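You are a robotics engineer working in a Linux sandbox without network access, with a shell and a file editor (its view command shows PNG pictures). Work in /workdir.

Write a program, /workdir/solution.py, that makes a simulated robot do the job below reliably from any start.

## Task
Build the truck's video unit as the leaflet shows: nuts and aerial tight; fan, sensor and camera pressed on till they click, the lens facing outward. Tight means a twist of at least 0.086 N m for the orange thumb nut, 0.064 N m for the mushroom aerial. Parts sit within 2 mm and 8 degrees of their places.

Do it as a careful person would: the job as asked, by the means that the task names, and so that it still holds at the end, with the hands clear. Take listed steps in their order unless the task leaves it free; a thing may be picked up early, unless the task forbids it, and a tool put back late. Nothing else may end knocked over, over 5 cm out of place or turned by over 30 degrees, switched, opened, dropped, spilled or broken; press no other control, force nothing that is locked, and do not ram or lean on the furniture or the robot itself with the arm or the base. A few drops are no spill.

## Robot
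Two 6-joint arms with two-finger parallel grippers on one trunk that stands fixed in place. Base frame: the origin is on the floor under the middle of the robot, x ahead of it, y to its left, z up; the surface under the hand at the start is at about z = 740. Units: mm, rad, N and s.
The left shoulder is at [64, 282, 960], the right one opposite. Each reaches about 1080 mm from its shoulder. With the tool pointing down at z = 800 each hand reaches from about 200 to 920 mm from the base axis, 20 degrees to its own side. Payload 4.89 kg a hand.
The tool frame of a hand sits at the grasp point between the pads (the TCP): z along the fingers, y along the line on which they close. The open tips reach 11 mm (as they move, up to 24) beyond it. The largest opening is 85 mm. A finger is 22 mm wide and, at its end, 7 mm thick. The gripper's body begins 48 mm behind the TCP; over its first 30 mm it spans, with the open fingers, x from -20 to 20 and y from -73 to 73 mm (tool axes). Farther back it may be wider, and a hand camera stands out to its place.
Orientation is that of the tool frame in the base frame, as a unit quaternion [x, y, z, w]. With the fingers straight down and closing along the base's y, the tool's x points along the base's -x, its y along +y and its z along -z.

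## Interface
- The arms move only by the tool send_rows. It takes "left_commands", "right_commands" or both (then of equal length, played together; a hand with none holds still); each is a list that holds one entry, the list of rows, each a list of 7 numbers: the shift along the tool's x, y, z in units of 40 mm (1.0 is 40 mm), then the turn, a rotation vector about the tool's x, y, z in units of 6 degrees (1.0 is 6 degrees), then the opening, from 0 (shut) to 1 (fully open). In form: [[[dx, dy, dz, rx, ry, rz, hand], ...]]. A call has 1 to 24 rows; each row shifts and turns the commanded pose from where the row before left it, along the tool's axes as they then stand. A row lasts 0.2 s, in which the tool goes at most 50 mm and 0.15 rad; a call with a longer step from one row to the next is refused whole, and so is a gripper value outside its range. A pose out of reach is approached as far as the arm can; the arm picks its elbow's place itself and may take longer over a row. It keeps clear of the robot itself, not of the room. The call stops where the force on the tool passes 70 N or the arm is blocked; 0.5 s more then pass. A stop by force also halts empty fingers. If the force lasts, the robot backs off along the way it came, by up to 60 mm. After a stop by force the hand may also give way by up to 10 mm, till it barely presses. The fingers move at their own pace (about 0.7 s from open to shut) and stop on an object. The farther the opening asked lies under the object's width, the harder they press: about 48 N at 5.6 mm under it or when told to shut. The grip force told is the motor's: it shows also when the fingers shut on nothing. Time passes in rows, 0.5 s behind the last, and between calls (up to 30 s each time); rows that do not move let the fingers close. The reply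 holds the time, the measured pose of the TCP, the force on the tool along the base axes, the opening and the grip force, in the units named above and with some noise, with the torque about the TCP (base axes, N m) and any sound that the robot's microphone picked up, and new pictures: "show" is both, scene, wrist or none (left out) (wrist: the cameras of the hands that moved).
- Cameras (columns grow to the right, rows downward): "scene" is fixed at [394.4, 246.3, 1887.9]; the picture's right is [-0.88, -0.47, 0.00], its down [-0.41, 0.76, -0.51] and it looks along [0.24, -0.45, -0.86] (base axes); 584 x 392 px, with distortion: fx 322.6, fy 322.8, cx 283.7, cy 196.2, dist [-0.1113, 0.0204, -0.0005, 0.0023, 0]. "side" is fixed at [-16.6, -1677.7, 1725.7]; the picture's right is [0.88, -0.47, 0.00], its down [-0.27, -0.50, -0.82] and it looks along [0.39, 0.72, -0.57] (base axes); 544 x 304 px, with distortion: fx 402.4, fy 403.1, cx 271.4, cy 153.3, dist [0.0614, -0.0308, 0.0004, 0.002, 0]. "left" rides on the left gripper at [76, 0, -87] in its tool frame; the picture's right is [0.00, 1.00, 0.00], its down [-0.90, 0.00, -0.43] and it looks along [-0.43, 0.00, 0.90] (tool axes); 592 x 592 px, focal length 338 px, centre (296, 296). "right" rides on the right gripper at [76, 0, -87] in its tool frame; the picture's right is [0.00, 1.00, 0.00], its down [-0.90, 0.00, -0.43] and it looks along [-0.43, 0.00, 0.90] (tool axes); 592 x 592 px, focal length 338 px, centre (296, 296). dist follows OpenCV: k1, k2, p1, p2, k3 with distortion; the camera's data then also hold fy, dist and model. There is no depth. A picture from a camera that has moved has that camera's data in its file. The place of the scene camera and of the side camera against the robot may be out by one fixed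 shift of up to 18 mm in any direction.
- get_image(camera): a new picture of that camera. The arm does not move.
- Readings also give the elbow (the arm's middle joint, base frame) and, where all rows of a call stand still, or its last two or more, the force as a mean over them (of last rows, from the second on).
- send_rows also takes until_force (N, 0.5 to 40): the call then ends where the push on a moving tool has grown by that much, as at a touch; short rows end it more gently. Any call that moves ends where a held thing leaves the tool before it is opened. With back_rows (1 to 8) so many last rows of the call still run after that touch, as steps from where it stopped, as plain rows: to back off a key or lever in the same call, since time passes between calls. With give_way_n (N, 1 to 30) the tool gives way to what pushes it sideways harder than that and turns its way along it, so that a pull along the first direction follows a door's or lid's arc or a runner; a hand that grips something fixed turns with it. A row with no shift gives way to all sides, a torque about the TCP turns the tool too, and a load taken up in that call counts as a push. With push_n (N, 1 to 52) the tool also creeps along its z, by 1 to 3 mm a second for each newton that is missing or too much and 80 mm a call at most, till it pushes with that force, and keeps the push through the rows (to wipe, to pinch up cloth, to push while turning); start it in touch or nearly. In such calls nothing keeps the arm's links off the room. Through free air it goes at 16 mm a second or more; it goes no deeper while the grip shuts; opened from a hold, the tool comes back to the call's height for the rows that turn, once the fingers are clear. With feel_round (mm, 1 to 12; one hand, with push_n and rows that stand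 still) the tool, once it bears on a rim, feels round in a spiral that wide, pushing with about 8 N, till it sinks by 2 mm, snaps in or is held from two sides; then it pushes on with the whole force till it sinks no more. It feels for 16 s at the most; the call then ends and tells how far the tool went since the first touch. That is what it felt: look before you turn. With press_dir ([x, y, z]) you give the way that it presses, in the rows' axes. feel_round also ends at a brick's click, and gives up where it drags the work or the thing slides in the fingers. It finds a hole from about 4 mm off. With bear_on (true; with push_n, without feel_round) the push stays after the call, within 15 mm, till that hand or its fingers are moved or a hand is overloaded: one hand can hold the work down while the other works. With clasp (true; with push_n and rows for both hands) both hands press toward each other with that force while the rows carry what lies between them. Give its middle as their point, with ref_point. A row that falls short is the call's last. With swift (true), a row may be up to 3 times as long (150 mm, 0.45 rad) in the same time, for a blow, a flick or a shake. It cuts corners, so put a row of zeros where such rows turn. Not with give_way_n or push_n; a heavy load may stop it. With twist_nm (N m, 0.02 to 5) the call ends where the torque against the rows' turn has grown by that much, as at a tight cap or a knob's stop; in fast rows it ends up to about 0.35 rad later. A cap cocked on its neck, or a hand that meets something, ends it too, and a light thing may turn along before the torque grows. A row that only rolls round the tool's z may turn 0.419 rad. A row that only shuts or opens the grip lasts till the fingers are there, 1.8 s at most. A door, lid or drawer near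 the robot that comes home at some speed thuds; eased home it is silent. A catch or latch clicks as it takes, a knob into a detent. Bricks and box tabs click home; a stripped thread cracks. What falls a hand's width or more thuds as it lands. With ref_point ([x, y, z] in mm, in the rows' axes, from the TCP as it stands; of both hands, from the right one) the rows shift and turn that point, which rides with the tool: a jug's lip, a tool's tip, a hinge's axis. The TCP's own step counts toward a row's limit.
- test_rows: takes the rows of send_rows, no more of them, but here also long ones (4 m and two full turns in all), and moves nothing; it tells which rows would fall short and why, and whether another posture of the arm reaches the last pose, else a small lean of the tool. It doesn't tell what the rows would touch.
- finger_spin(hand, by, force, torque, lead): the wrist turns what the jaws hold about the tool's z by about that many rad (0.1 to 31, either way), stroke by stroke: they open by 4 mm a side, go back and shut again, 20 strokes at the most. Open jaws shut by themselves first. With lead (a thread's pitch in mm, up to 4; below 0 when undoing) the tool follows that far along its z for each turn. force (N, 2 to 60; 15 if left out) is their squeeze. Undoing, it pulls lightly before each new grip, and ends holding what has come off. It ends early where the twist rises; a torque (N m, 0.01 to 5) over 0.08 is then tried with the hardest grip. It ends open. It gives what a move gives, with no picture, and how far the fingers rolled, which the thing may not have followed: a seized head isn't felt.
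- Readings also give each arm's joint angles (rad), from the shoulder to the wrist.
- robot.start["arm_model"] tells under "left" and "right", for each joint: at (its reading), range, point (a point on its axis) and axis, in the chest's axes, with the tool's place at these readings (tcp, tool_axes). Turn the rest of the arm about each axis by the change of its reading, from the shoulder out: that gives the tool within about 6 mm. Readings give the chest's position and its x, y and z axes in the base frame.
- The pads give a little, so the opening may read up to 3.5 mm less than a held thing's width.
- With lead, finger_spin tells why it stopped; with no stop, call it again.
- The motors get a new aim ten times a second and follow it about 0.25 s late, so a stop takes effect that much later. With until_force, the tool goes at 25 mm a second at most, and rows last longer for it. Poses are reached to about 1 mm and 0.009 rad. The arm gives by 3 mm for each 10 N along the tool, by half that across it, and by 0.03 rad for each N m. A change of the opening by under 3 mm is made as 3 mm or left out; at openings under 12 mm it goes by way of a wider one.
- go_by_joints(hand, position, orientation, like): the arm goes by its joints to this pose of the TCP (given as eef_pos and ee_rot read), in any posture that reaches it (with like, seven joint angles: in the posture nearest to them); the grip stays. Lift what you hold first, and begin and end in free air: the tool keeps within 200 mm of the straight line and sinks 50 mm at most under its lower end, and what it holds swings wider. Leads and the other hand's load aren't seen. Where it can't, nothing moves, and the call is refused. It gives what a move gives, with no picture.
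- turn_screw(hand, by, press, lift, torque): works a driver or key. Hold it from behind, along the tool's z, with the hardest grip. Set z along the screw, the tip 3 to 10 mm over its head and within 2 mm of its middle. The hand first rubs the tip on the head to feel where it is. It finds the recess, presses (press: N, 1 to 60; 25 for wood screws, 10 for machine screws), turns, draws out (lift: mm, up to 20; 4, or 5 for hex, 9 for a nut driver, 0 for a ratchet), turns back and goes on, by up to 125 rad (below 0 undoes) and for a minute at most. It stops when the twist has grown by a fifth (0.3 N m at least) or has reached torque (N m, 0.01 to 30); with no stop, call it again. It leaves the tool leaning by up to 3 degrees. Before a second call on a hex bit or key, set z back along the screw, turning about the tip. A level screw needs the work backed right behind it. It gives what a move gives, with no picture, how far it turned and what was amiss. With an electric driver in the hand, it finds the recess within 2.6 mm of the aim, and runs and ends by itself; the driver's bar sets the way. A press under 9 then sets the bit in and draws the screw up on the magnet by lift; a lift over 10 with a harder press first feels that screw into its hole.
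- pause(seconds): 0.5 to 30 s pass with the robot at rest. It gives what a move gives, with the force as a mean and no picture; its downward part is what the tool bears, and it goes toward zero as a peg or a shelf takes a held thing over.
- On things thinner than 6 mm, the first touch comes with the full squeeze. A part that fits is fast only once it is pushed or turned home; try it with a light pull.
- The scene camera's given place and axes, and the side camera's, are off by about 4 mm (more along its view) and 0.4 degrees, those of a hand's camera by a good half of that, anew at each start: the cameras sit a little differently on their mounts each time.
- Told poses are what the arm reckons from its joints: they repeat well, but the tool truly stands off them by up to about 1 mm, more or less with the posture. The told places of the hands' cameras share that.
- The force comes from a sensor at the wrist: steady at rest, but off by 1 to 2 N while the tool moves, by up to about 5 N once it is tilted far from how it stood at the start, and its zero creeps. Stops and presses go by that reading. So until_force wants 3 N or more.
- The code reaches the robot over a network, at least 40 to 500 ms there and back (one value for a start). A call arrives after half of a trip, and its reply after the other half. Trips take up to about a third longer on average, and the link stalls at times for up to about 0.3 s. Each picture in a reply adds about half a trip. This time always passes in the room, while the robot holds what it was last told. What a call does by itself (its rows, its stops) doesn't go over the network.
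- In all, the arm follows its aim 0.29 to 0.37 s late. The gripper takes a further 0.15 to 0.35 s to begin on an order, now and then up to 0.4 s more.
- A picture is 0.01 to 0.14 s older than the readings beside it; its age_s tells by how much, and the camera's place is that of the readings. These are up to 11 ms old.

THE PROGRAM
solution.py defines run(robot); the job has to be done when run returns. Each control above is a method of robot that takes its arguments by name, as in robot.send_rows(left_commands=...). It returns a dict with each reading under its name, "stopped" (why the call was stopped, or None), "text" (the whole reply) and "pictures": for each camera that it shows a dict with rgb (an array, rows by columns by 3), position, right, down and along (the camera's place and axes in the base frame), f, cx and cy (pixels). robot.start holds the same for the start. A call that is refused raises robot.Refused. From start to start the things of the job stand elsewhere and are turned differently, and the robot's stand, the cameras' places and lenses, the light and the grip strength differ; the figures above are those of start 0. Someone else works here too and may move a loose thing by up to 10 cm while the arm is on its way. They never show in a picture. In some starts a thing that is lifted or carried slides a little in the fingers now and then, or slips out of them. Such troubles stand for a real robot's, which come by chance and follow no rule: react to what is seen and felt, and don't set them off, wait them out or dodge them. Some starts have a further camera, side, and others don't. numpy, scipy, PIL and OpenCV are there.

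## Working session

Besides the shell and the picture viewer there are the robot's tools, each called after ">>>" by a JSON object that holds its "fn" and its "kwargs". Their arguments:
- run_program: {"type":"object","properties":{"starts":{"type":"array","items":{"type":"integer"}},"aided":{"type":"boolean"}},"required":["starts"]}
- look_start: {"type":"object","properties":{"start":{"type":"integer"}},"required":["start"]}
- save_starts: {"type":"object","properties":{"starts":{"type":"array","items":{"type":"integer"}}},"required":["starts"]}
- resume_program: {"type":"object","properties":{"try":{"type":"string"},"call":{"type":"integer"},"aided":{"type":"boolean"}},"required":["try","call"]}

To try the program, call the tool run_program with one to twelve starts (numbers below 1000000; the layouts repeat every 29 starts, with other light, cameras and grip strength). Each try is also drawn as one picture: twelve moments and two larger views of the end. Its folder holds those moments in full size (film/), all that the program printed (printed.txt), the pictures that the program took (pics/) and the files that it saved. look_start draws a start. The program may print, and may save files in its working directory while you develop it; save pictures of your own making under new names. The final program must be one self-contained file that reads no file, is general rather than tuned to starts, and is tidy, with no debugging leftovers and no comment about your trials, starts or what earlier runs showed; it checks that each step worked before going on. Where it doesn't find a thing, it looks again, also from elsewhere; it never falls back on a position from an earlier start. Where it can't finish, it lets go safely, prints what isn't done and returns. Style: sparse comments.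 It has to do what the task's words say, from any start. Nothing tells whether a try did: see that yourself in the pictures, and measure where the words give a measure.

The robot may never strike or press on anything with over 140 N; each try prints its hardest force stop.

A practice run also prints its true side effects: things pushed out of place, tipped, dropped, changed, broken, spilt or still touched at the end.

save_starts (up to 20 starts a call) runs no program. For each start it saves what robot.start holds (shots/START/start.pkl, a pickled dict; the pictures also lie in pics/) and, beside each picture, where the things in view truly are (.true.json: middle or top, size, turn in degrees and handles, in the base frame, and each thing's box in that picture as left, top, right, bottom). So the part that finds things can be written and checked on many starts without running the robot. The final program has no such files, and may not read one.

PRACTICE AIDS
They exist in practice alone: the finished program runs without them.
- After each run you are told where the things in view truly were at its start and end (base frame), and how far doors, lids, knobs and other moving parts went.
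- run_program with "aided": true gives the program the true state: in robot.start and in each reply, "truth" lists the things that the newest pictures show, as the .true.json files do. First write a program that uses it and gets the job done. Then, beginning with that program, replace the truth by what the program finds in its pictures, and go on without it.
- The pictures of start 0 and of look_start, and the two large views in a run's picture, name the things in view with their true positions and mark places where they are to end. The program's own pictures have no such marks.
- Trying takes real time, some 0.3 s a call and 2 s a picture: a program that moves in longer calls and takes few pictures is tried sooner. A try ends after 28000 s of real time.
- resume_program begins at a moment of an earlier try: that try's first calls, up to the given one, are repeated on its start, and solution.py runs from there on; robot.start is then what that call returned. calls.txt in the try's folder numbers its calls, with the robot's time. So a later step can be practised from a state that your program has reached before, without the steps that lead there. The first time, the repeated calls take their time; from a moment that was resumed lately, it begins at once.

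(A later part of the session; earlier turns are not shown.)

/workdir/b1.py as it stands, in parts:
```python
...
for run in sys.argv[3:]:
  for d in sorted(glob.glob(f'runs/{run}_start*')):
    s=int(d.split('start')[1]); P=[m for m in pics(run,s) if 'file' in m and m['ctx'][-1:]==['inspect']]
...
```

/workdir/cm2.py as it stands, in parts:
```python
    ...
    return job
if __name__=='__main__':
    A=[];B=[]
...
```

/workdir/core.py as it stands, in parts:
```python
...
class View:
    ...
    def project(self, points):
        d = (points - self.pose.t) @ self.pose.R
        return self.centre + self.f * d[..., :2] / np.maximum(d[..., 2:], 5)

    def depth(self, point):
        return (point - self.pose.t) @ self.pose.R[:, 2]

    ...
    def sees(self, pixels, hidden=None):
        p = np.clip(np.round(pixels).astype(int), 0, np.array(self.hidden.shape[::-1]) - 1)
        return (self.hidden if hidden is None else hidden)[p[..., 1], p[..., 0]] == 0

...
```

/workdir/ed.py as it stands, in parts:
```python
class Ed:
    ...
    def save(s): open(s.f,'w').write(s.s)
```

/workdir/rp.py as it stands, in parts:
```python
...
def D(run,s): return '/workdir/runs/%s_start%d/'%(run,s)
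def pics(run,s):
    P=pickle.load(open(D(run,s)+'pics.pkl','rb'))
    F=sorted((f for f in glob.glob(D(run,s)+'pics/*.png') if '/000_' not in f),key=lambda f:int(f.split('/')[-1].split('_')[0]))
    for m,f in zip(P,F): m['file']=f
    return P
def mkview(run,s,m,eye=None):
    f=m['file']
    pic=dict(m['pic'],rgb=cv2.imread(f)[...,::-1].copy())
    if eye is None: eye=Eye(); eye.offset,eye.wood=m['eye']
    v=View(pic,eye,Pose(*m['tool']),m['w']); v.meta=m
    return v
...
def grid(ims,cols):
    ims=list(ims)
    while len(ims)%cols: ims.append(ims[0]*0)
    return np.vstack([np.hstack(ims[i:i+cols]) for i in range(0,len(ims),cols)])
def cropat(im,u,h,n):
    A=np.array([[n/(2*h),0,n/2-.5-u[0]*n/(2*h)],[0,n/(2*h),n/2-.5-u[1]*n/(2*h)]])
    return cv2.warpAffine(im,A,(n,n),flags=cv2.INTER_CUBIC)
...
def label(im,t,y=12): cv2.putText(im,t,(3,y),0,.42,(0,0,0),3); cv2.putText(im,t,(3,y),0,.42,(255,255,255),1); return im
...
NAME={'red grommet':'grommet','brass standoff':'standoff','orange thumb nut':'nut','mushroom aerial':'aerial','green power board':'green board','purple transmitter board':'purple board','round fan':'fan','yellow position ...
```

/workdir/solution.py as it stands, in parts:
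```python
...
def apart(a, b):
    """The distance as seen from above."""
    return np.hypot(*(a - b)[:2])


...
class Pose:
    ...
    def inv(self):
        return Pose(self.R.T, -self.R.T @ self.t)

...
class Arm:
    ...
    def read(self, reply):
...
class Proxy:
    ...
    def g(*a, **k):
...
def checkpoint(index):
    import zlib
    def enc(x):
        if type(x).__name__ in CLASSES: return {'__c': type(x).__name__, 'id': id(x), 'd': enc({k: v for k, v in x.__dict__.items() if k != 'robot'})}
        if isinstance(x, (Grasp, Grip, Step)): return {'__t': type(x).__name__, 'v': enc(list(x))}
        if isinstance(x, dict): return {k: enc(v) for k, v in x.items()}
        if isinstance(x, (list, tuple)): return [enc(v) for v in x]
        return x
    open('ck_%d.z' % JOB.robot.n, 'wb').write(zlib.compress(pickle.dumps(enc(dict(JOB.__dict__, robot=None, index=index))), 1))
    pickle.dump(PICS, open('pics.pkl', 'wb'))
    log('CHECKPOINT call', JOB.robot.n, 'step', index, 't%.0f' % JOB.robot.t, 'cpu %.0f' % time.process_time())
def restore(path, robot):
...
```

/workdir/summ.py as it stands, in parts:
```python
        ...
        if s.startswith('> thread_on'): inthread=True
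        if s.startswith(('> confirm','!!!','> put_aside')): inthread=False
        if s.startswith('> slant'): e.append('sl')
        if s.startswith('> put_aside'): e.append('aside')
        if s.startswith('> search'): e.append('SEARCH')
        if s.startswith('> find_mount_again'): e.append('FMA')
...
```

>>> {"fn": "run_program", "kwargs": {"starts": [141,142,143,144,145,146,147,148,149,150,151,152], "aided": true}}

```text
start 141: the program ran to its end; ended at 3108 s after 1543 calls; force stops 0; side effects: none; picture: runs/025_start141/film.png
truly, at the start (base frame, mm): red grommet middle [633.0, 258.0, 745.0], turned 19.0 degrees; brass standoff middle [683.0, -115.0, 753.0], turned 67.0 degrees; red grommet middle [839.0, -36.0, 751.0], turned -52.0 degrees; brass standoff middle [721.0, -176.0, 753.0], turned -5.0 degrees; red grommet middle [755.0, 287.0, 751.0], turned 153.0 degrees; brass standoff middle [645.0, 4.0, 747.0], turned 122.0 degrees; red grommet middle [900.0, 118.0, 745.0], turned 68.0 degrees; green power board middle [857.0, 283.0, 752.0], turned -5.0 degrees; purple transmitter board middle [633.0, -66.0, 753.0], turned 179.0 degrees; orange thumb nut middle [684.0, 328.0, 748.0], turned 94.0 degrees; orange thumb nut middle [709.0, 165.0, 754.0], turned 151.0 degrees; round fan middle [856.0, -95.0, 751.0], turned 176.0 degrees; white camera middle [822.0, 170.0, 760.0], turned -160.0 degrees; yellow position sensor middle [887.0, -155.0, 750.0], turned -44.0 degrees; mushroom aerial middle [846.0, 20.0, 755.0], turned 5.0 degrees; caddy middle [682.0, 417.0, 757.0], turned -90.0 degrees
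truly, at the end (base frame, mm): brass standoff middle [819.0, 92.0, 772.0], turned 76.0 degrees; red grommet middle [789.0, 66.0, 758.0], turned -14.0 degrees; red grommet middle [819.0, 92.0, 758.0], turned -96.0 degrees; brass standoff middle [789.0, 66.0, 772.0], turned 177.0 degrees; green power board middle [790.0, 94.0, 770.0], turned -49.0 degrees; purple transmitter board middle [791.0, 93.0, 789.0], turned -49.0 degrees; orange thumb nut middle [763.0, 95.0, 792.0], turned -112.0 degrees; orange thumb nut middle [819.0, 92.0, 790.0], turned -63.0 degrees; round fan middle [808.0, 53.0, 761.0], turned 146.0 degrees; white camera middle [749.0, 141.0, 769.0], turned -49.0 degrees; yellow position sensor middle [829.0, 3.0, 753.0], turned -90.0 degrees; mushroom aerial middle [845.0, 58.0, 789.0], turned 81.0 degrees; caddy middle [682.0, 417.0, 757.0], turned -90.0 degrees; folded club t-shirt middle [701.0, -328.0, 771.0], turned -89.0 degrees; folded club t-shirt middle [699.0, -336.0, 750.0], turned -91.0 degrees
dropped green board; trying again
dropped green board; trying again
dropped purple board; trying again
dropped purple board; trying again
dropped nut; trying again
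dropped fan; trying again
there is no way to take the fan; trying again
dropped fan; trying again
the fan does not sit on its pin; trying again
GAVE UP fan
dropped camera; trying again
dropped sensor; trying again
the sensor does not reach its place as it is held; trying again
the sensor does not sit on its pin; trying again
there is no way to take the sensor; trying again
the sensor does not sit on its pin; trying again
GAVE UP sensor
dropped aerial; trying again
placed 14 t 3108 cpu 199

start 142: the program ran to its end; ended at 2724 s after 1265 calls; force stops 0; side effects: none; picture: runs/025_start142/film.png
truly, at the start (base frame, mm): red grommet middle [653.0, 295.0, 751.0], turned 60.0 degrees; brass standoff middle [573.0, 319.0, 745.0], turned -176.0 degrees; red grommet middle [797.0, 266.0, 745.0], turned 158.0 degrees; brass standoff middle [591.0, 121.0, 753.0], turned 138.0 degrees; red grommet middle [542.0, 17.0, 746.0], turned -91.0 degrees; brass standoff middle [798.0, -177.0, 747.0], turned -154.0 degrees; red grommet middle [798.0, 97.0, 745.0], turned -63.0 degrees; brass standoff middle [618.0, -186.0, 753.0], turned -172.0 degrees; green power board middle [650.0, 228.0, 752.0], turned -79.0 degrees; purple transmitter board middle [750.0, -83.0, 756.0], turned 130.0 degrees; orange thumb nut middle [592.0, 209.0, 754.0], turned 37.0 degrees; orange thumb nut middle [641.0, -92.0, 754.0], turned 172.0 degrees; round fan middle [593.0, 67.0, 751.0], turned 26.0 degrees; white camera middle [729.0, 241.0, 760.0], turned -48.0 degrees; yellow position sensor middle [789.0, -11.0, 747.0], turned -172.0 degrees; mushroom aerial middle [648.0, -137.0, 755.0], turned 180.0 degrees
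truly, at the end (base frame, mm): green power board middle [665.0, 54.0, 767.0], turned -89.0 degrees; purple transmitter board middle [665.0, 54.0, 787.0], turned -90.0 degrees; orange thumb nut middle [645.0, 74.0, 789.0], turned 76.0 degrees; orange thumb nut middle [685.0, 34.0, 789.0], turned -142.0 degrees; round fan middle [646.0, 50.0, 791.0], turned 159.0 degrees; white camera middle [665.0, 117.0, 765.0], turned -90.0 degrees; yellow position sensor middle [648.0, -4.0, 758.0], turned -100.0 degrees; mushroom aerial middle [682.0, -8.0, 789.0], turned -160.0 degrees; caddy middle [582.0, 417.0, 757.0], turned -90.0 degrees; folded club t-shirt middle [601.0, -328.0, 771.0], turned -89.0 degrees; folded club t-shirt middle [599.0, -336.0, 750.0], turned -91.0 degrees; transponder middle [715.0, 360.0, 748.0], turned -102.0 degrees
dropped green board; trying again
dropped green board; trying again
dropped purple board; trying again
dropped purple board; trying again
dropped nut; trying again
dropped fan; trying again
dropped fan; trying again
the fan did not go onto its pin; trying again
the fan does not sit on its pin; trying again
GAVE UP fan
dropped camera; trying again
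dropped sensor; trying again
dropped sensor; trying again
there is no way to take the sensor; trying again
there is no way to take the sensor; trying again
dropped aerial; trying again
placed 15 t 2724 cpu 150

start 143: the program ran to its end; ended at 2027 s after 1256 calls; force stops 0; side effects: none; picture: runs/025_start143/film.png
truly, at the start (base frame, mm): red grommet middle [748.0, 316.0, 745.0], turned 92.0 degrees; brass standoff middle [660.0, -133.0, 753.0], turned 54.0 degrees; red grommet middle [554.0, 66.0, 751.0], turned -25.0 degrees; brass standoff middle [599.0, 120.0, 753.0], turned -32.0 degrees; red grommet middle [603.0, -141.0, 751.0], turned 39.0 degrees; brass standoff middle [701.0, -192.0, 753.0], turned -42.0 degrees; red grommet middle [626.0, -97.0, 751.0], turned -102.0 degrees; brass standoff middle [534.0, -108.0, 747.0], turned -11.0 degrees; green power board middle [531.0, 293.0, 750.0], turned 1.0 degrees; purple transmitter board middle [657.0, 196.0, 756.0], turned -33.0 degrees; orange thumb nut middle [740.0, 131.0, 754.0], turned -43.0 degrees; orange thumb nut middle [558.0, 131.0, 754.0], turned 44.0 degrees; round fan middle [649.0, 281.0, 751.0], turned 115.0 degrees; white camera middle [801.0, 281.0, 754.0], turned 125.0 degrees; yellow position sensor middle [769.0, -65.0, 753.0], turned 94.0 degrees; mushroom aerial middle [783.0, -144.0, 753.0], turned -12.0 degrees
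truly, at the end (base frame, mm): red grommet middle [688.0, 33.0, 756.0], turned 88.0 degrees; red grommet middle [648.0, 73.0, 756.0], turned -28.0 degrees; red grommet middle [648.0, 33.0, 756.0], turned -132.0 degrees; brass standoff middle [648.0, 33.0, 770.0], turned -118.0 degrees; green power board middle [668.0, 53.0, 767.0], turned -91.0 degrees; purple transmitter board middle [668.0, 53.0, 787.0], turned -91.0 degrees; orange thumb nut middle [688.0, 33.0, 789.0], turned 62.0 degrees; orange thumb nut middle [649.0, 73.0, 789.0], turned 39.0 degrees; round fan middle [668.0, 53.0, 795.0], turned 120.0 degrees; white camera middle [669.0, 116.0, 765.0], turned -91.0 degrees; yellow position sensor middle [571.0, 46.0, 753.0], turned 150.0 degrees; mushroom aerial middle [684.0, -9.0, 789.0], turned -76.0 degrees; caddy middle [582.0, 417.0, 757.0], turned -90.0 degrees; folded club t-shirt middle [601.0, -328.0, 771.0], turned -89.0 degrees; folded club t-shirt middle [599.0, -336.0, 750.0], turned -91.0 degrees; stopwatch middle [721.0, 437.0, 748.0], turned -82.0 degrees
dropped green board; trying again
dropped green board; trying again
dropped purple board; trying again
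dropped purple board; trying again
dropped nut; trying again
dropped fan; trying again
dropped fan; trying again
the camera does not reach its place as it is held; trying again
dropped sensor; trying again
dropped sensor; trying again
GAVE UP sensor
dropped aerial; trying again
placed 15 t 2027 cpu 113

start 144: the program ran to its end; ended at 568 s after 397 calls; force stops 0; side effects: none; picture: runs/025_start144/film.png
truly, at the start (base frame, mm): red grommet middle [579.0, 97.0, 751.0], turned -14.0 degrees; brass standoff middle [688.0, 160.0, 753.0], turned 102.0 degrees; red grommet middle [619.0, 285.0, 751.0], turned 114.0 degrees; brass standoff middle [560.0, 230.0, 753.0], turned 104.0 degrees; red grommet middle [696.0, 211.0, 751.0], turned -146.0 degrees; brass standoff middle [799.0, 9.0, 747.0], turned 151.0 degrees; red grommet middle [611.0, 65.0, 751.0], turned 114.0 degrees; brass standoff middle [651.0, 161.0, 753.0], turned 10.0 degrees; green power board middle [534.0, 4.0, 750.0], turned -69.0 degrees; purple transmitter board middle [681.0, -65.0, 756.0], turned -2.0 degrees; orange thumb nut middle [786.0, 128.0, 750.0], turned 50.0 degrees; orange thumb nut middle [733.0, -42.0, 754.0], turned -138.0 degrees; round fan middle [781.0, 289.0, 750.0], turned -167.0 degrees; white camera middle [662.0, 301.0, 760.0], turned 155.0 degrees; yellow position sensor middle [660.0, -134.0, 753.0], turned 11.0 degrees; mushroom aerial middle [555.0, -95.0, 752.0], turned 136.0 degrees
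truly, at the end (base frame, mm): red grommet middle [684.0, 35.0, 756.0], turned 11.0 degrees; brass standoff middle [688.0, 160.0, 753.0], turned 102.0 degrees; red grommet middle [685.0, 75.0, 756.0], turned 154.0 degrees; brass standoff middle [560.0, 230.0, 753.0], turned 104.0 degrees; red grommet middle [644.0, 35.0, 756.0], turned -133.0 degrees; brass standoff middle [799.0, 9.0, 747.0], turned 151.0 degrees; red grommet middle [645.0, 75.0, 756.0], turned 120.0 degrees; brass standoff middle [651.0, 161.0, 753.0], turned 10.0 degrees; green power board middle [741.0, 208.0, 752.0], turned -179.0 degrees; purple transmitter board middle [681.0, -65.0, 756.0], turned -2.0 degrees; orange thumb nut middle [786.0, 128.0, 750.0], turned 49.0 degrees; orange thumb nut middle [733.0, -42.0, 754.0], turned -138.0 degrees; round fan middle [781.0, 289.0, 750.0], turned -167.0 degrees; white camera middle [662.0, 301.0, 760.0], turned 155.0 degrees; yellow position sensor middle [660.0, -134.0, 753.0], turned 11.0 degrees; mushroom aerial middle [555.0, -95.0, 752.0], turned 123.0 degrees
dropped green board; trying again
dropped green board; trying again
the fingers did not get the green board; trying again
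the fingers did not get the green board; trying again
the fingers did not get the green board; trying again
the fingers did not get the green board; trying again
the fingers did not get the green board
GAVE UP green board
placed 4 t 568 cpu 107

start 145: the program ran to its end; ended at 848 s after 591 calls; force stops 0; side effects: none; picture: runs/025_start145/film.png
truly, at the start (base frame, mm): red grommet middle [583.0, 67.0, 745.0], turned -33.0 degrees; brass standoff middle [617.0, -99.0, 753.0], turned 111.0 degrees; brass standoff middle [739.0, 161.0, 753.0], turned -113.0 degrees; red grommet middle [735.0, 232.0, 751.0], turned -102.0 degrees; brass standoff middle [582.0, -37.0, 747.0], turned 39.0 degrees; red grommet middle [683.0, 255.0, 751.0], turned -117.0 degrees; brass standoff middle [756.0, -184.0, 753.0], turned -20.0 degrees; green power board middle [594.0, 195.0, 751.0], turned 1.0 degrees; purple transmitter board middle [803.0, -112.0, 756.0], turned -171.0 degrees; orange thumb nut middle [835.0, 184.0, 750.0], turned 26.0 degrees; orange thumb nut middle [788.0, -170.0, 754.0], turned -3.0 degrees; round fan middle [684.0, 166.0, 751.0], turned 177.0 degrees; white camera middle [723.0, 280.0, 760.0], turned 127.0 degrees; yellow position sensor middle [836.0, 90.0, 750.0], turned 49.0 degrees; mushroom aerial middle [876.0, -19.0, 749.0], turned -171.0 degrees; folded club t-shirt middle [651.0, -328.0, 771.0], turned -89.0 degrees
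truly, at the end (base frame, mm): brass standoff middle [733.0, 36.0, 770.0], turned 43.0 degrees; brass standoff middle [693.0, 76.0, 770.0], turned -128.0 degrees; brass standoff middle [733.0, 76.0, 770.0], turned -60.0 degrees; red grommet middle [693.0, 75.0, 756.0], turned -97.0 degrees; brass standoff middle [693.0, 36.0, 770.0], turned -39.0 degrees; green power board middle [713.0, 56.0, 767.0], turned -90.0 degrees; purple transmitter board middle [781.0, 179.0, 756.0], turned 120.0 degrees; orange thumb nut middle [835.0, 183.0, 750.0], turned 22.0 degrees; orange thumb nut middle [787.0, -170.0, 754.0], turned -3.0 degrees; round fan middle [683.0, 166.0, 751.0], turned 177.0 degrees; white camera middle [722.0, 280.0, 760.0], turned 127.0 degrees; yellow position sensor middle [835.0, 90.0, 750.0], turned 49.0 degrees; mushroom aerial middle [876.0, -19.0, 749.0], turned -171.0 degrees; caddy middle [632.0, 417.0, 757.0], turned -90.0 degrees; folded club t-shirt middle [651.0, -328.0, 771.0], turned -89.0 degrees; folded club t-shirt middle [649.0, -336.0, 750.0], turned -91.0 degrees
dropped green board; trying again
dropped green board; trying again
dropped purple board; trying again
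the part slipped out of the fingers; trying again
the fingers did not get the purple board; trying again
the fingers did not get the purple board; trying again
the fingers did not get the purple board; trying again
GAVE UP purple board
placed 9 t 848 cpu 120

start 146: the program ran to its end; ended at 2152 s after 1125 calls; force stops 0; side effects: none; picture: runs/025_start146/film.png
truly, at the start (base frame, mm): red grommet middle [541.0, 207.0, 745.0], turned -96.0 degrees; brass standoff middle [537.0, -189.0, 747.0], turned 73.0 degrees; red grommet middle [586.0, 214.0, 751.0], turned -109.0 degrees; brass standoff middle [618.0, 181.0, 753.0], turned 5.0 degrees; red grommet middle [693.0, 256.0, 751.0], turned -127.0 degrees; brass standoff middle [622.0, -106.0, 753.0], turned -112.0 degrees; red grommet middle [739.0, 111.0, 751.0], turned 56.0 degrees; brass standoff middle [604.0, 112.0, 753.0], turned -168.0 degrees; green power board middle [534.0, 112.0, 750.0], turned -52.0 degrees; purple transmitter board middle [765.0, -116.0, 756.0], turned -131.0 degrees; orange thumb nut middle [616.0, -48.0, 754.0], turned -167.0 degrees; orange thumb nut middle [584.0, 3.0, 754.0], turned -49.0 degrees; round fan middle [770.0, 290.0, 751.0], turned -33.0 degrees; white camera middle [757.0, 223.0, 760.0], turned 178.0 degrees; yellow position sensor middle [531.0, -54.0, 747.0], turned -44.0 degrees; mushroom aerial middle [723.0, -34.0, 756.0], turned 101.0 degrees
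truly, at the end (base frame, mm): red grommet middle [647.0, 35.0, 756.0], turned -48.0 degrees; brass standoff middle [647.0, 35.0, 770.0], turned -105.0 degrees; green power board middle [667.0, 54.0, 767.0], turned -91.0 degrees; purple transmitter board middle [667.0, 54.0, 787.0], turned -91.0 degrees; orange thumb nut middle [687.0, 34.0, 789.0], turned 149.0 degrees; orange thumb nut middle [648.0, 75.0, 789.0], turned 127.0 degrees; round fan middle [667.0, 54.0, 795.0], turned -74.0 degrees; white camera middle [669.0, 117.0, 765.0], turned -92.0 degrees; yellow position sensor middle [663.0, -5.0, 758.0], turned -145.0 degrees; mushroom aerial middle [683.0, -8.0, 789.0], turned 168.0 degrees; caddy middle [582.0, 417.0, 757.0], turned -90.0 degrees; folded club t-shirt middle [601.0, -328.0, 771.0], turned -89.0 degrees; folded club t-shirt middle [599.0, -336.0, 750.0], turned -91.0 degrees; stopwatch middle [721.0, 437.0, 748.0], turned -82.0 degrees; transponder middle [715.0, 360.0, 748.0], turned -102.0 degrees
the fingers did not get the grommet; trying again
dropped green board; trying again
dropped green board; trying again
dropped purple board; trying again
dropped purple board; trying again
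dropped nut; trying again
dropped fan; trying again
dropped fan; trying again
dropped camera; trying again
dropped sensor; trying again
dropped sensor; trying again
GAVE UP sensor
dropped aerial; trying again
placed 15 t 2152 cpu 73

start 147: the program ran to its end; ended at 2921 s after 1618 calls; force stops 0; side effects: none; picture: runs/025_start147/film.png
truly, at the start (base frame, mm): red grommet middle [727.0, 301.0, 751.0], turned -152.0 degrees; brass standoff middle [709.0, 222.0, 753.0], turned 21.0 degrees; red grommet middle [767.0, 214.0, 751.0], turned 9.0 degrees; brass standoff middle [743.0, -117.0, 753.0], turned 83.0 degrees; red grommet middle [636.0, 295.0, 751.0], turned -115.0 degrees; brass standoff middle [556.0, 81.0, 753.0], turned -143.0 degrees; red grommet middle [608.0, 86.0, 751.0], turned 75.0 degrees; brass standoff middle [597.0, 4.0, 753.0], turned -114.0 degrees; green power board middle [757.0, -31.0, 752.0], turned -71.0 degrees; purple transmitter board middle [665.0, -80.0, 756.0], turned -90.0 degrees; orange thumb nut middle [532.0, -180.0, 748.0], turned -125.0 degrees; orange thumb nut middle [579.0, 42.0, 754.0], turned -44.0 degrees; round fan middle [773.0, 278.0, 751.0], turned 173.0 degrees; white camera middle [654.0, 179.0, 760.0], turned -152.0 degrees; yellow position sensor middle [797.0, 123.0, 747.0], turned 176.0 degrees; mushroom aerial middle [746.0, 152.0, 756.0], turned 80.0 degrees
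truly, at the end (base frame, mm): green power board middle [669.0, 60.0, 767.0], turned -91.0 degrees; purple transmitter board middle [669.0, 61.0, 787.0], turned -91.0 degrees; orange thumb nut middle [650.0, 81.0, 789.0], turned 69.0 degrees; orange thumb nut middle [689.0, 40.0, 789.0], turned 73.0 degrees; round fan middle [663.0, -14.0, 756.0], turned -113.0 degrees; white camera middle [671.0, 124.0, 765.0], turned -90.0 degrees; yellow position sensor middle [624.0, 30.0, 753.0], turned 61.0 degrees; mushroom aerial middle [685.0, -2.0, 789.0], turned -112.0 degrees; caddy middle [582.0, 417.0, 757.0], turned -90.0 degrees; folded club t-shirt middle [601.0, -328.0, 771.0], turned -89.0 degrees; folded club t-shirt middle [599.0, -336.0, 750.0], turned -91.0 degrees; stopwatch middle [721.0, 437.0, 748.0], turned -82.0 degrees; transponder middle [715.0, 360.0, 748.0], turned -102.0 degrees
the fingers did not get the grommet; trying again
dropped green board; trying again
dropped green board; trying again
dropped purple board; trying again
dropped purple board; trying again
dropped nut; trying again
dropped fan; trying again
dropped fan; trying again
the fan did not go onto its pin; trying again
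the fan does not sit on its pin; trying again
GAVE UP fan
dropped camera; trying again
dropped sensor; trying again
dropped sensor; trying again
GAVE UP sensor
dropped aerial; trying again
the aerial does not sit on its pin; trying again
the aerial does not sit on its pin; trying again
the aerial does not sit on its pin; trying again
placed 14 t 2921 cpu 210

start 148: the program ran to its end; ended at 2181 s after 1132 calls; force stops 0; side effects: none; picture: runs/025_start148/film.png
truly, at the start (base frame, mm): red grommet middle [820.0, 39.0, 751.0], turned 127.0 degrees; brass standoff middle [846.0, 83.0, 747.0], turned -3.0 degrees; red grommet middle [822.0, 227.0, 751.0], turned -128.0 degrees; brass standoff middle [786.0, 10.0, 753.0], turned -12.0 degrees; red grommet middle [625.0, 317.0, 745.0], turned -169.0 degrees; brass standoff middle [842.0, -112.0, 747.0], turned -169.0 degrees; red grommet middle [584.0, 227.0, 745.0], turned -130.0 degrees; brass standoff middle [766.0, 57.0, 753.0], turned -102.0 degrees; green power board middle [691.0, 290.0, 752.0], turned -2.0 degrees; purple transmitter board middle [606.0, 61.0, 756.0], turned 176.0 degrees; orange thumb nut middle [850.0, 188.0, 748.0], turned -84.0 degrees; orange thumb nut middle [611.0, -76.0, 754.0], turned -50.0 degrees; round fan middle [721.0, 213.0, 751.0], turned -142.0 degrees; white camera middle [595.0, 169.0, 758.0], turned -62.0 degrees; yellow position sensor middle [818.0, -50.0, 753.0], turned 159.0 degrees; mushroom aerial middle [675.0, -60.0, 755.0], turned 127.0 degrees
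truly, at the end (base frame, mm): green power board middle [714.0, 54.0, 767.0], turned -90.0 degrees; purple transmitter board middle [713.0, 53.0, 787.0], turned -89.0 degrees; orange thumb nut middle [693.0, 73.0, 789.0], turned 47.0 degrees; orange thumb nut middle [733.0, 33.0, 789.0], turned 96.0 degrees; round fan middle [719.0, 12.0, 762.0], turned -67.0 degrees; white camera middle [713.0, 116.0, 765.0], turned -91.0 degrees; yellow position sensor middle [696.0, -5.0, 758.0], turned 168.0 degrees; mushroom aerial middle [730.0, -9.0, 789.0], turned -152.0 degrees; caddy middle [632.0, 417.0, 757.0], turned -90.0 degrees; folded club t-shirt middle [651.0, -328.0, 771.0], turned -89.0 degrees; folded club t-shirt middle [649.0, -336.0, 750.0], turned -91.0 degrees
dropped green board; trying again
dropped green board; trying again
dropped purple board; trying again
dropped purple board; trying again
dropped nut; trying again
dropped fan; trying again
the fingers did not get the fan; trying again
GAVE UP fan
dropped camera; trying again
dropped sensor; trying again
dropped sensor; trying again
dropped aerial; trying again
the aerial does not sit on its pin; trying again
placed 15 t 2181 cpu 125

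start 149: the program ran to its end; ended at 775 s after 551 calls; force stops 0; side effects: none; picture: runs/025_start149/film.png
truly, at the start (base frame, mm): red grommet middle [766.0, 288.0, 751.0], turned 167.0 degrees; brass standoff middle [799.0, -198.0, 747.0], turned -93.0 degrees; red grommet middle [613.0, -1.0, 751.0], turned 71.0 degrees; brass standoff middle [636.0, 170.0, 753.0], turned -142.0 degrees; red grommet middle [595.0, 101.0, 751.0], turned -38.0 degrees; brass standoff middle [796.0, 127.0, 747.0], turned 73.0 degrees; red grommet middle [556.0, 70.0, 751.0], turned 134.0 degrees; brass standoff middle [746.0, -185.0, 753.0], turned 159.0 degrees; green power board middle [696.0, 198.0, 752.0], turned 29.0 degrees; purple transmitter board middle [531.0, -77.0, 754.0], turned -57.0 degrees; orange thumb nut middle [687.0, -185.0, 754.0], turned 109.0 degrees; orange thumb nut middle [558.0, 190.0, 754.0], turned -1.0 degrees; round fan middle [721.0, 279.0, 751.0], turned 119.0 degrees; white camera middle [557.0, 111.0, 760.0], turned -64.0 degrees; yellow position sensor middle [715.0, -76.0, 753.0], turned -90.0 degrees; mushroom aerial middle [785.0, -1.0, 753.0], turned 14.0 degrees
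truly, at the end (base frame, mm): brass standoff middle [645.0, 35.0, 770.0], turned -130.0 degrees; red grommet middle [645.0, 35.0, 756.0], turned -53.0 degrees; brass standoff middle [684.0, 35.0, 770.0], turned -45.0 degrees; red grommet middle [685.0, 35.0, 756.0], turned 121.0 degrees; brass standoff middle [684.0, 75.0, 770.0], turned 111.0 degrees; green power board middle [665.0, 55.0, 767.0], turned -90.0 degrees; purple transmitter board middle [636.0, -94.0, 756.0], turned -1.0 degrees; orange thumb nut middle [680.0, -129.0, 754.0], turned 150.0 degrees; white camera middle [557.0, 111.0, 760.0], turned -64.0 degrees; yellow position sensor middle [715.0, -76.0, 753.0], turned -90.0 degrees; mushroom aerial middle [752.0, 78.0, 755.0], turned 15.0 degrees; caddy middle [582.0, 417.0, 757.0], turned -90.0 degrees; folded club t-shirt middle [601.0, -328.0, 771.0], turned -89.0 degrees; folded club t-shirt middle [599.0, -336.0, 750.0], turned -91.0 degrees; stopwatch middle [721.0, 437.0, 748.0], turned -82.0 degrees
dropped green board; trying again
dropped green board; trying again
dropped purple board; trying again
GAVE UP purple board
placed 9 t 775 cpu 133

start 150: the program ran to its end; ended at 2327 s after 1279 calls; force stops 0; side effects: none; picture: runs/025_start150/film.png
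truly, at the start (base frame, mm): red grommet middle [693.0, 123.0, 751.0], turned 42.0 degrees; brass standoff middle [719.0, -157.0, 753.0], turned -44.0 degrees; red grommet middle [851.0, 287.0, 751.0], turned -94.0 degrees; brass standoff middle [836.0, 162.0, 753.0], turned 162.0 degrees; red grommet middle [748.0, -127.0, 751.0], turned 100.0 degrees; red grommet middle [664.0, 253.0, 751.0], turned -63.0 degrees; brass standoff middle [693.0, 15.0, 753.0], turned -46.0 degrees; green power board middle [765.0, 190.0, 752.0], turned -90.0 degrees; purple transmitter board middle [634.0, -119.0, 754.0], turned -158.0 degrees; orange thumb nut middle [836.0, -168.0, 754.0], turned -143.0 degrees; orange thumb nut middle [794.0, -119.0, 754.0], turned -22.0 degrees; round fan middle [874.0, 233.0, 751.0], turned -167.0 degrees; white camera middle [656.0, -4.0, 760.0], turned 67.0 degrees; yellow position sensor middle [859.0, -9.0, 753.0], turned -178.0 degrees; mushroom aerial middle [860.0, -51.0, 755.0], turned 47.0 degrees; folded club t-shirt middle [701.0, -328.0, 771.0], turned -89.0 degrees
truly, at the end (base frame, mm): green power board middle [763.0, 54.0, 767.0], turned -90.0 degrees; purple transmitter board middle [764.0, 55.0, 787.0], turned -90.0 degrees; orange thumb nut middle [744.0, 75.0, 789.0], turned 137.0 degrees; orange thumb nut middle [784.0, 35.0, 789.0], turned -136.0 degrees; round fan middle [761.0, 87.0, 767.0], turned 165.0 degrees; white camera middle [764.0, 118.0, 765.0], turned -89.0 degrees; yellow position sensor middle [811.0, 56.0, 753.0], turned 31.0 degrees; mushroom aerial middle [781.0, -7.0, 789.0], turned 177.0 degrees; caddy middle [682.0, 417.0, 757.0], turned -90.0 degrees; folded club t-shirt middle [701.0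, -328.0, 771.0], turned -89.0 degrees; folded club t-shirt middle [699.0, -336.0, 750.0], turned -91.0 degrees
dropped green board; trying again
dropped green board; trying again
dropped purple board; trying again
dropped purple board; trying again
the right arm fell short; trying again
dropped fan; trying again
there is no way to take the fan; trying again
dropped fan; trying again
GAVE UP fan
dropped camera; trying again
dropped sensor; trying again
GAVE UP sensor
dropped aerial; trying again
placed 14 t 2327 cpu 159

start 151: the program ran to its end; ended at 2651 s after 1478 calls; force stops 0; side effects: none; picture: runs/025_start151/film.png
truly, at the start (base frame, mm): red grommet middle [681.0, 315.0, 746.0], turned 178.0 degrees; brass standoff middle [652.0, -169.0, 753.0], turned 59.0 degrees; red grommet middle [734.0, 227.0, 746.0], turned -90.0 degrees; brass standoff middle [482.0, -78.0, 747.0], turned -114.0 degrees; red grommet middle [555.0, -129.0, 751.0], turned 70.0 degrees; brass standoff middle [691.0, -62.0, 753.0], turned 107.0 degrees; red grommet middle [680.0, -17.0, 751.0], turned -178.0 degrees; brass standoff middle [652.0, -78.0, 753.0], turned 146.0 degrees; green power board middle [616.0, 272.0, 752.0], turned -154.0 degrees; purple transmitter board middle [529.0, 51.0, 756.0], turned -40.0 degrees; orange thumb nut middle [737.0, 293.0, 750.0], turned -31.0 degrees; orange thumb nut middle [748.0, 35.0, 748.0], turned -27.0 degrees; round fan middle [737.0, 175.0, 749.0], turned -156.0 degrees; white camera middle [494.0, 195.0, 758.0], turned 169.0 degrees; yellow position sensor middle [499.0, -174.0, 752.0], turned 109.0 degrees; mushroom aerial middle [691.0, 114.0, 756.0], turned -24.0 degrees
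truly, at the end (base frame, mm): red grommet middle [598.0, 39.0, 756.0], turned 51.0 degrees; brass standoff middle [598.0, 40.0, 770.0], turned 149.0 degrees; green power board middle [618.0, 59.0, 767.0], turned -92.0 degrees; purple transmitter board middle [619.0, 59.0, 787.0], turned -92.0 degrees; orange thumb nut middle [638.0, 38.0, 789.0], turned 71.0 degrees; orange thumb nut middle [599.0, 79.0, 789.0], turned -85.0 degrees; round fan middle [600.0, 55.0, 792.0], turned -25.0 degrees; white camera middle [617.0, 102.0, 766.0], turned -38.0 degrees; yellow position sensor middle [626.0, 18.0, 758.0], turned 40.0 degrees; mushroom aerial middle [634.0, -4.0, 789.0], turned 173.0 degrees; caddy middle [532.0, 417.0, 757.0], turned -90.0 degrees; folded club t-shirt middle [551.0, -328.0, 771.0], turned -89.0 degrees; folded club t-shirt middle [549.0, -336.0, 750.0], turned -91.0 degrees; stopwatch middle [671.0, 437.0, 748.0], turned -82.0 degrees; transponder middle [665.0, 360.0, 748.0], turned -102.0 degrees; thermometer middle [749.0, 360.0, 749.0], turned -84.0 degrees
dropped green board; trying again
dropped green board; trying again
dropped purple board; trying again
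dropped purple board; trying again
dropped nut; trying again
dropped fan; trying again
dropped fan; trying again
the fan did not go onto its pin; trying again
the fan did not go onto its pin; trying again
the fan does not sit on its pin; trying again
GAVE UP fan
dropped camera; trying again
the fingers met something over the camera; trying again
GAVE UP camera
dropped sensor; trying again
GAVE UP sensor
dropped aerial; trying again
placed 13 t 2651 cpu 253

start 152: the program ran to its end; ended at 622 s after 399 calls; force stops 0; side effects: none; picture: runs/025_start152/film.png
truly, at the start (base frame, mm): red grommet middle [514.0, 105.0, 751.0], turned -177.0 degrees; brass standoff middle [500.0, -189.0, 753.0], turned -47.0 degrees; red grommet middle [632.0, 251.0, 751.0], turned 10.0 degrees; brass standoff middle [481.0, -122.0, 753.0], turned 82.0 degrees; red grommet middle [637.0, -32.0, 751.0], turned -171.0 degrees; brass standoff middle [468.0, -150.0, 753.0], turned 94.0 degrees; red grommet middle [513.0, 13.0, 751.0], turned -7.0 degrees; green power board middle [541.0, 216.0, 752.0], turned 148.0 degrees; purple transmitter board middle [654.0, 145.0, 756.0], turned 81.0 degrees; orange thumb nut middle [674.0, -211.0, 748.0], turned -99.0 degrees; orange thumb nut middle [645.0, -105.0, 754.0], turned 165.0 degrees; round fan middle [458.0, -34.0, 751.0], turned 9.0 degrees; white camera middle [460.0, 154.0, 760.0], turned 97.0 degrees; yellow position sensor middle [454.0, 52.0, 753.0], turned -55.0 degrees; mushroom aerial middle [409.0, -106.0, 749.0], turned 10.0 degrees; folded club t-shirt middle [501.0, -328.0, 771.0], turned -89.0 degrees
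truly, at the end (base frame, mm): red grommet middle [584.0, 34.0, 756.0], turned -172.0 degrees; brass standoff middle [500.0, -189.0, 753.0], turned -47.0 degrees; red grommet middle [584.0, 74.0, 756.0], turned 32.0 degrees; brass standoff middle [481.0, -122.0, 753.0], turned 82.0 degrees; red grommet middle [544.0, 34.0, 756.0], turned 162.0 degrees; brass standoff middle [468.0, -150.0, 753.0], turned 94.0 degrees; red grommet middle [544.0, 74.0, 756.0], turned -6.0 degrees; brass standoff middle [434.0, 109.0, 747.0], turned -107.0 degrees; green power board middle [582.0, 190.0, 752.0], turned 150.0 degrees; purple transmitter board middle [654.0, 145.0, 756.0], turned 81.0 degrees; orange thumb nut middle [645.0, -105.0, 754.0], turned 165.0 degrees; round fan middle [458.0, -34.0, 751.0], turned 9.0 degrees; white camera middle [460.0, 154.0, 760.0], turned 97.0 degrees; yellow position sensor middle [454.0, 52.0, 753.0], turned -55.0 degrees; mushroom aerial middle [409.0, -106.0, 749.0], turned 10.0 degrees; folded club t-shirt middle [501.0, -328.0, 771.0], turned -89.0 degrees
dropped green board; trying again
dropped green board; trying again
the fingers did not get the green board; trying again
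GAVE UP green board
placed 4 t 622 cpu 92
```

```bash
cd /workdir && cat > dr.py <<'EOF'
# table of forced drops: where they landed, and what followed
from rp import *
import sys
run=sys.argv[1]; INV={v:k for k,v in NAME.items()}
def drops(run,s):
    L=open(D(run,s)+'log.txt').read().split('\n'); P=pics(run,s); out=[]; n=0
    for l in L:
        t=l.strip(); g=re.match(r'#(\d+)',t)
        if g: n=int(g[1])
        if t.startswith('DROP'): out.append(dict(kind=t[5:t.index('[')-1],n=n,ev=[],end=10**9,s=s))
        if not out or out[-1]['end']<10**9 and not t.startswith('DROP'): continue
        if t.startswith('DROP') and len(out)>1: out[-2]['end']=min(out[-2]['end'],n)
        e=out[-1]['ev']
        if t.startswith('!!!') and 'dropped' not in t: e.append(t[12:40])
        if t.startswith('> put_aside'): e.append('aside')
        if t.startswith('> search'): e.append('S')
        if t.startswith('GAVE'): e.append('GAVEUP'); out[-1]['end']=n
        if t.startswith('CHECKPOINT'):
            st=int(t.split()[4])
            if out[-1].setdefault('st',st)!=st: out[-1]['end']=n
    for d in out:
        for m in P:
            if m['n']>d['n']:
                T=[t for t in m['truth'] or [] if NAME.get(t['name'])==d['kind']]
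                if T:
                    M=Pose(*m['mount']); t=min(T,key=lambda t:(t['centre'][2]>783 and d['kind']=='nut',apart(np.array(t['centre']),M.t)))
                    d['t']=t; d['rel']=M.inv()(np.array(t['centre'])); break
    return out,P
if __name__=='__main__':
    rows=[]
    for dd in sorted(glob.glob(f'runs/{run}_start*')):
        rows+=drops(run,int(dd.split('start')[1]))[0]
    for d in sorted(rows,key=lambda d:(d['kind'],d.get('t',{}).get('tilt',-1))):
        if sys.argv[2:] and d['kind'].split()[0] not in sys.argv[2:]: continue
        ev=re.sub(r'(S,){3,}','S*,',','.join(d['ev'])).replace('the ','').replace(d['kind'],'')
        print(d['kind'][:6],d['s'],d['n'],d.get('rel',np.zeros(3)).round().astype(int),d.get('t',{}).get('tilt'),ev[:110])
EOF
python dr.py 025
```

```text
aerial 148 1002 [-34   0  33] 0 S,S, does not sit on i,S
aerial 143 1141 [-27  -3  50] 61 S,S,S
aerial 141 1483 [-19 -79   4] 85 S
aerial 142 1202 [15 65  5] 85 S
aerial 146 1058 [-57  71   4] 85 S
aerial 150 1201 [ 27 -75   3] 85 S
aerial 151 1417 [-43 -70   3] 85 S
aerial 147 1361 [-25 -68   5] 86 S, does not sit on i,S,aside, does not sit on i,S, does not sit on i,S
camera 141 1004 [-44 -60   7] 90 S,aside
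camera 142 1009 [-53 -52   7] 90 S,aside
camera 146 746 [-26  77   7] 90 S,aside
camera 148 808 [ 31 -54   7] 90 S,aside
camera 151 1091 [-42  -4  14] 90 S,S,fingers met something ov,S*,GAVEUP
camera 150 910 [-79  15  11] 98 S,aside
camera 147 996 [-44   2  16] 152 S,aside,aside,aside
fan 142 683 [-45  30   5] 0 S
fan 143 778 [ 30 -78  -1] 0 S
fan 146 666 [14 21 53] 0 S
fan 146 692 [-49 -18  10] 17 S
fan 150 747 [-20   3  39] 142 S*,GAVEUP
fan 141 761 [ 1 35 12] 157 S, does not sit on its ,S*,GAVEUP
fan 147 684 [59 -1 11] 157 S,aside
fan 148 702 [56 -4  9] 165 S,S,fingers did not get ,S*,GAVEUP
fan 141 710 [42  4  5] 180 S,there is no way to take ,aside
fan 142 703 [-77  -5   5] 180 S,aside,aside,aside, did not go onto its ,S, does not sit on its ,S*,GAVEUP
fan 143 722 [ 10 -80  -1] 180 S,aside,aside
fan 147 722 [-75  19   5] 180 S,aside, did not go onto its ,S, does not sit on its ,S*,GAVEUP
fan 150 677 [62 63 -1] 180 S,there is no way to take ,aside,aside
fan 151 732 [-9 57 -1] 180 S
fan 151 755 [-49 -31   4] 180 S,aside, did not go onto its ,S,aside,aside, did not go onto its ,S, does not sit on its ,S*,GAVEUP
green  150 238 [-57   6  13] 0 S,S,S
green  141 219 [-54  37   6] 8 S
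green  149 226 [ 48 -14  12] 13 S
green  144 193 [-52 -17  14] 14 S
green  145 210 [ 50 -33   8] 15 S
green  146 198 [ 45 -34  11] 16 S
green  146 218 [ 45 -33  11] 16 S
green  150 217 [-59 -22   9] 16 S
green  145 189 [-19  50   8] 18 S
green  151 207 [-26  49   9] 18 S
green  142 195 [46 37 13] 21 S
green  149 206 [48  9 16] 22 S
green  142 215 [-38   2  24] 34 S,aside
green  143 216 [-40   7  21] 43 S,aside
green  148 217 [38 -6 23] 45 S,aside
green  143 254 [18 -2 22] 46 S,aside
green  151 228 [-21  42  19] 49 S,S,aside
green  147 248 [42 13 24] 50 S,aside
green  147 208 [-2 20 24] 51 S,aside,there is no free place on th
green  148 255 [15  0 24] 51 S,aside
green  152 191 [ -8 -44  19] 58 S*,aside
green  141 180 [38 23 26] 64 S,aside
green  152 261 [  1 -15  18] 125 S,aside,fingers did not get ,S*,GAVEUP
green  144 214 [ 3  8 18] 128 S,aside,fingers did not get ,S,S,fingers did not get ,S*,fingers did not get ,S,S,aside,fingers did not get ,S
nut 141 542 [ 43 -11  10] 0 S,aside
nut 143 562 [34 10  9] 0 S,aside
nut 146 502 [ 37 -21  10] 0 S,aside
nut 151 545 [-37  -5   9] 0 S,aside,aside
nut 147 521 [ 235 -133   -3] 90 S,aside
nut 148 563 [ 2 51  3] 90 S
nut 142 534 [-9 39  6] 108 S
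purple 148 452 [ 54 -13  16] 10 S
purple 141 457 [-57  35  11] 15 S
purple 147 460 [-53 -31  12] 15 S
purple 150 476 [48  0 19] 19 S
purple 150 498 [ 55 -32  14] 19 S
purple 146 437 [ 8 -4 39] 20 S
purple 147 438 [54 46 13] 20 S
purple 143 431 [-41   8  24] 42 S,aside
purple 151 415 [-45  29  25] 43 S,aside
purple 151 461 [-45  22  24] 43 S,aside
purple 148 472 [-42  25  25] 45 S,aside
purple 143 478 [-45  -9  25] 48 S,aside
purple 142 410 [44 40 26] 49 S,aside
purple 142 450 [-46 -22  27] 49 S,aside
purple 146 398 [41 43 25] 50 S,aside
purple 141 418 [46 13 26] 51 S,aside
purple 145 374 [39 -2 28] 55 S,aside,part slipped out of ,S,fingers did not get ,S,fingers did not get ,S,aside,fingers did not get ,S*,GAV
purple 149 425 [61 16 17] 123 S,aside,S*,GAVEUP
sensor 142 1087 [-52  29   7] 0 S
sensor 142 1107 [39 10  7] 0 S,there is no way to take ,S,there is no way to take ,S
sensor 143 897 [-8  6 57] 0 S
sensor 146 821 [-55 -58   2] 0 S
sensor 147 1107 [39 28  7] 0 S,aside
sensor 148 888 [-54 -86   2] 0 S
sensor 148 909 [44 13 18] 0 S
sensor 141 1100 [ 1 -1 48] 2 S,aside, does not reach it,aside, does not sit on i,S,there is no way to take ,S,aside, does not sit on i,S*,G
sensor 143 926 [  8 -99   2] 180 S*,GAVEUP
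sensor 146 841 [58  0  7] 180 S*,GAVEUP
sensor 147 1146 [ 33 -46   2] 180 S*,GAVEUP
sensor 150 987 [-1 46  1] 180 S*,GAVEUP
sensor 151 1201 [41  8  6] 180 S*,GAVEUP
```

```bash
cd /workdir && cat > a3.py <<'EOF'
from dr import *
ims=[]
for s,n in ((143,722),(151,732),(150,677),(142,703),(141,761),(150,747),(143,926),(146,841),(150,987),(151,1201),(147,1146),(152,261),(144,214),(149,425),(143,778)):
    ds,P=drops('025',s); d=[d for d in ds if d['n']==n][0]; c=np.array(d['t']['centre'])
    C=[]
    for m in P:
        if m['n']>n and m['n']<n+40 and m['ctx'][-1] in('inspect','search'):
            v=mkview('025',s,m)
            if v.sees(v.project(c)[None])[0]: C.append((np.linalg.norm(v.pose.t-c),m['n'],v))
    for dist,k,v in sorted(C,key=lambda x:x[:2])[:2]:
        h=42 if 'board' in d['kind'] else 26
        ims.append(label(cropat(np.uint8(np.clip(v.rgb*1.5,0,255)),v.project(c),h*338/v.depth(c),240).copy(),'%s %d %d t%d'%(d['kind'][:3],s,k,d['t']['tilt'])))
save(grid(ims,6))
EOF
python a3.py
```

```text
Traceback (most recent call last):
  File "/workdir/a3.py", line 1, in <module>
    from dr import *
  File "/workdir/dr.py", line 4, in <module>
    run=sys.argv[1]; INV={v:k for k,v in NAME.items()}
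        ~~~~~~~~^^^
IndexError: list index out of range
```

View /workdir/v/a.png

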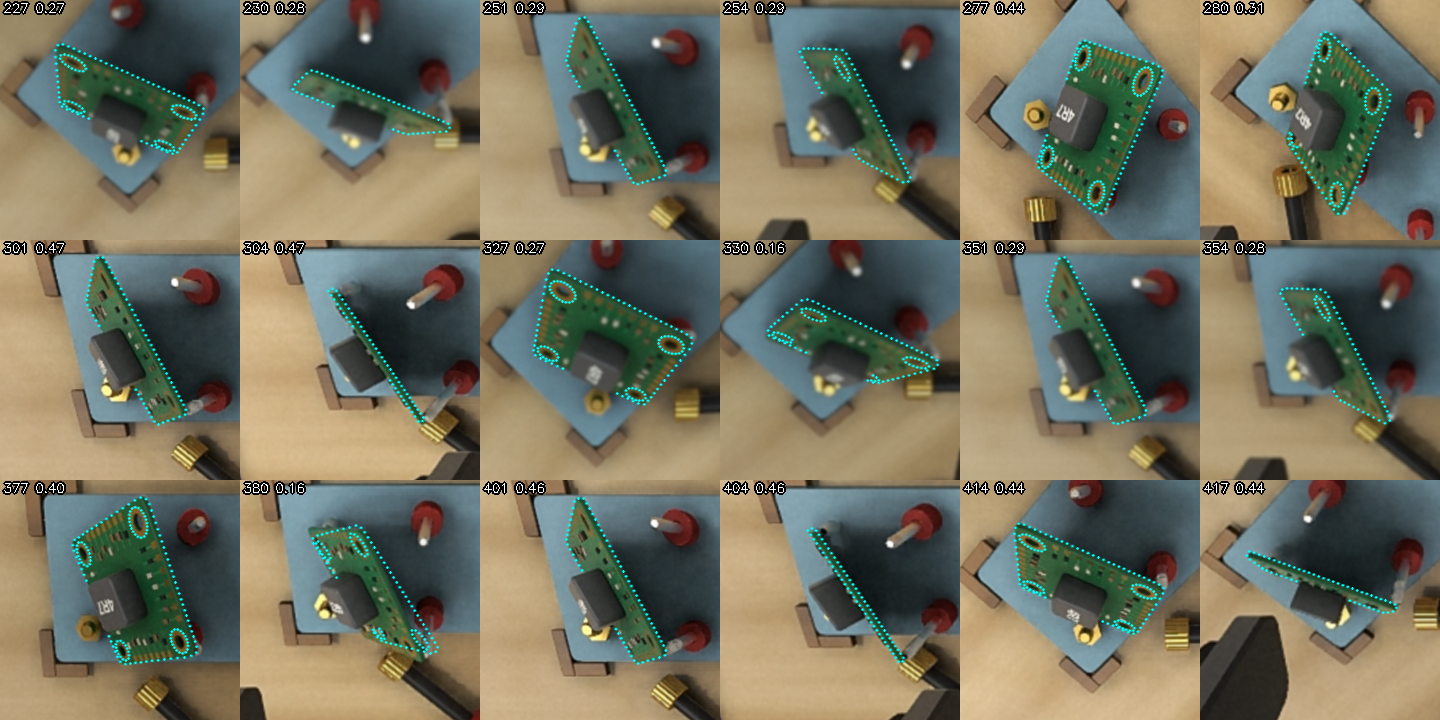

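```bash
cd /workdir && sed -i 's/^run=sys.argv\[1\]; INV/INV/; s/^    rows=\[\]$/    rows=[]; run=sys.argv[1]/' dr.py && python a3.py
```

```text
(no output)
```

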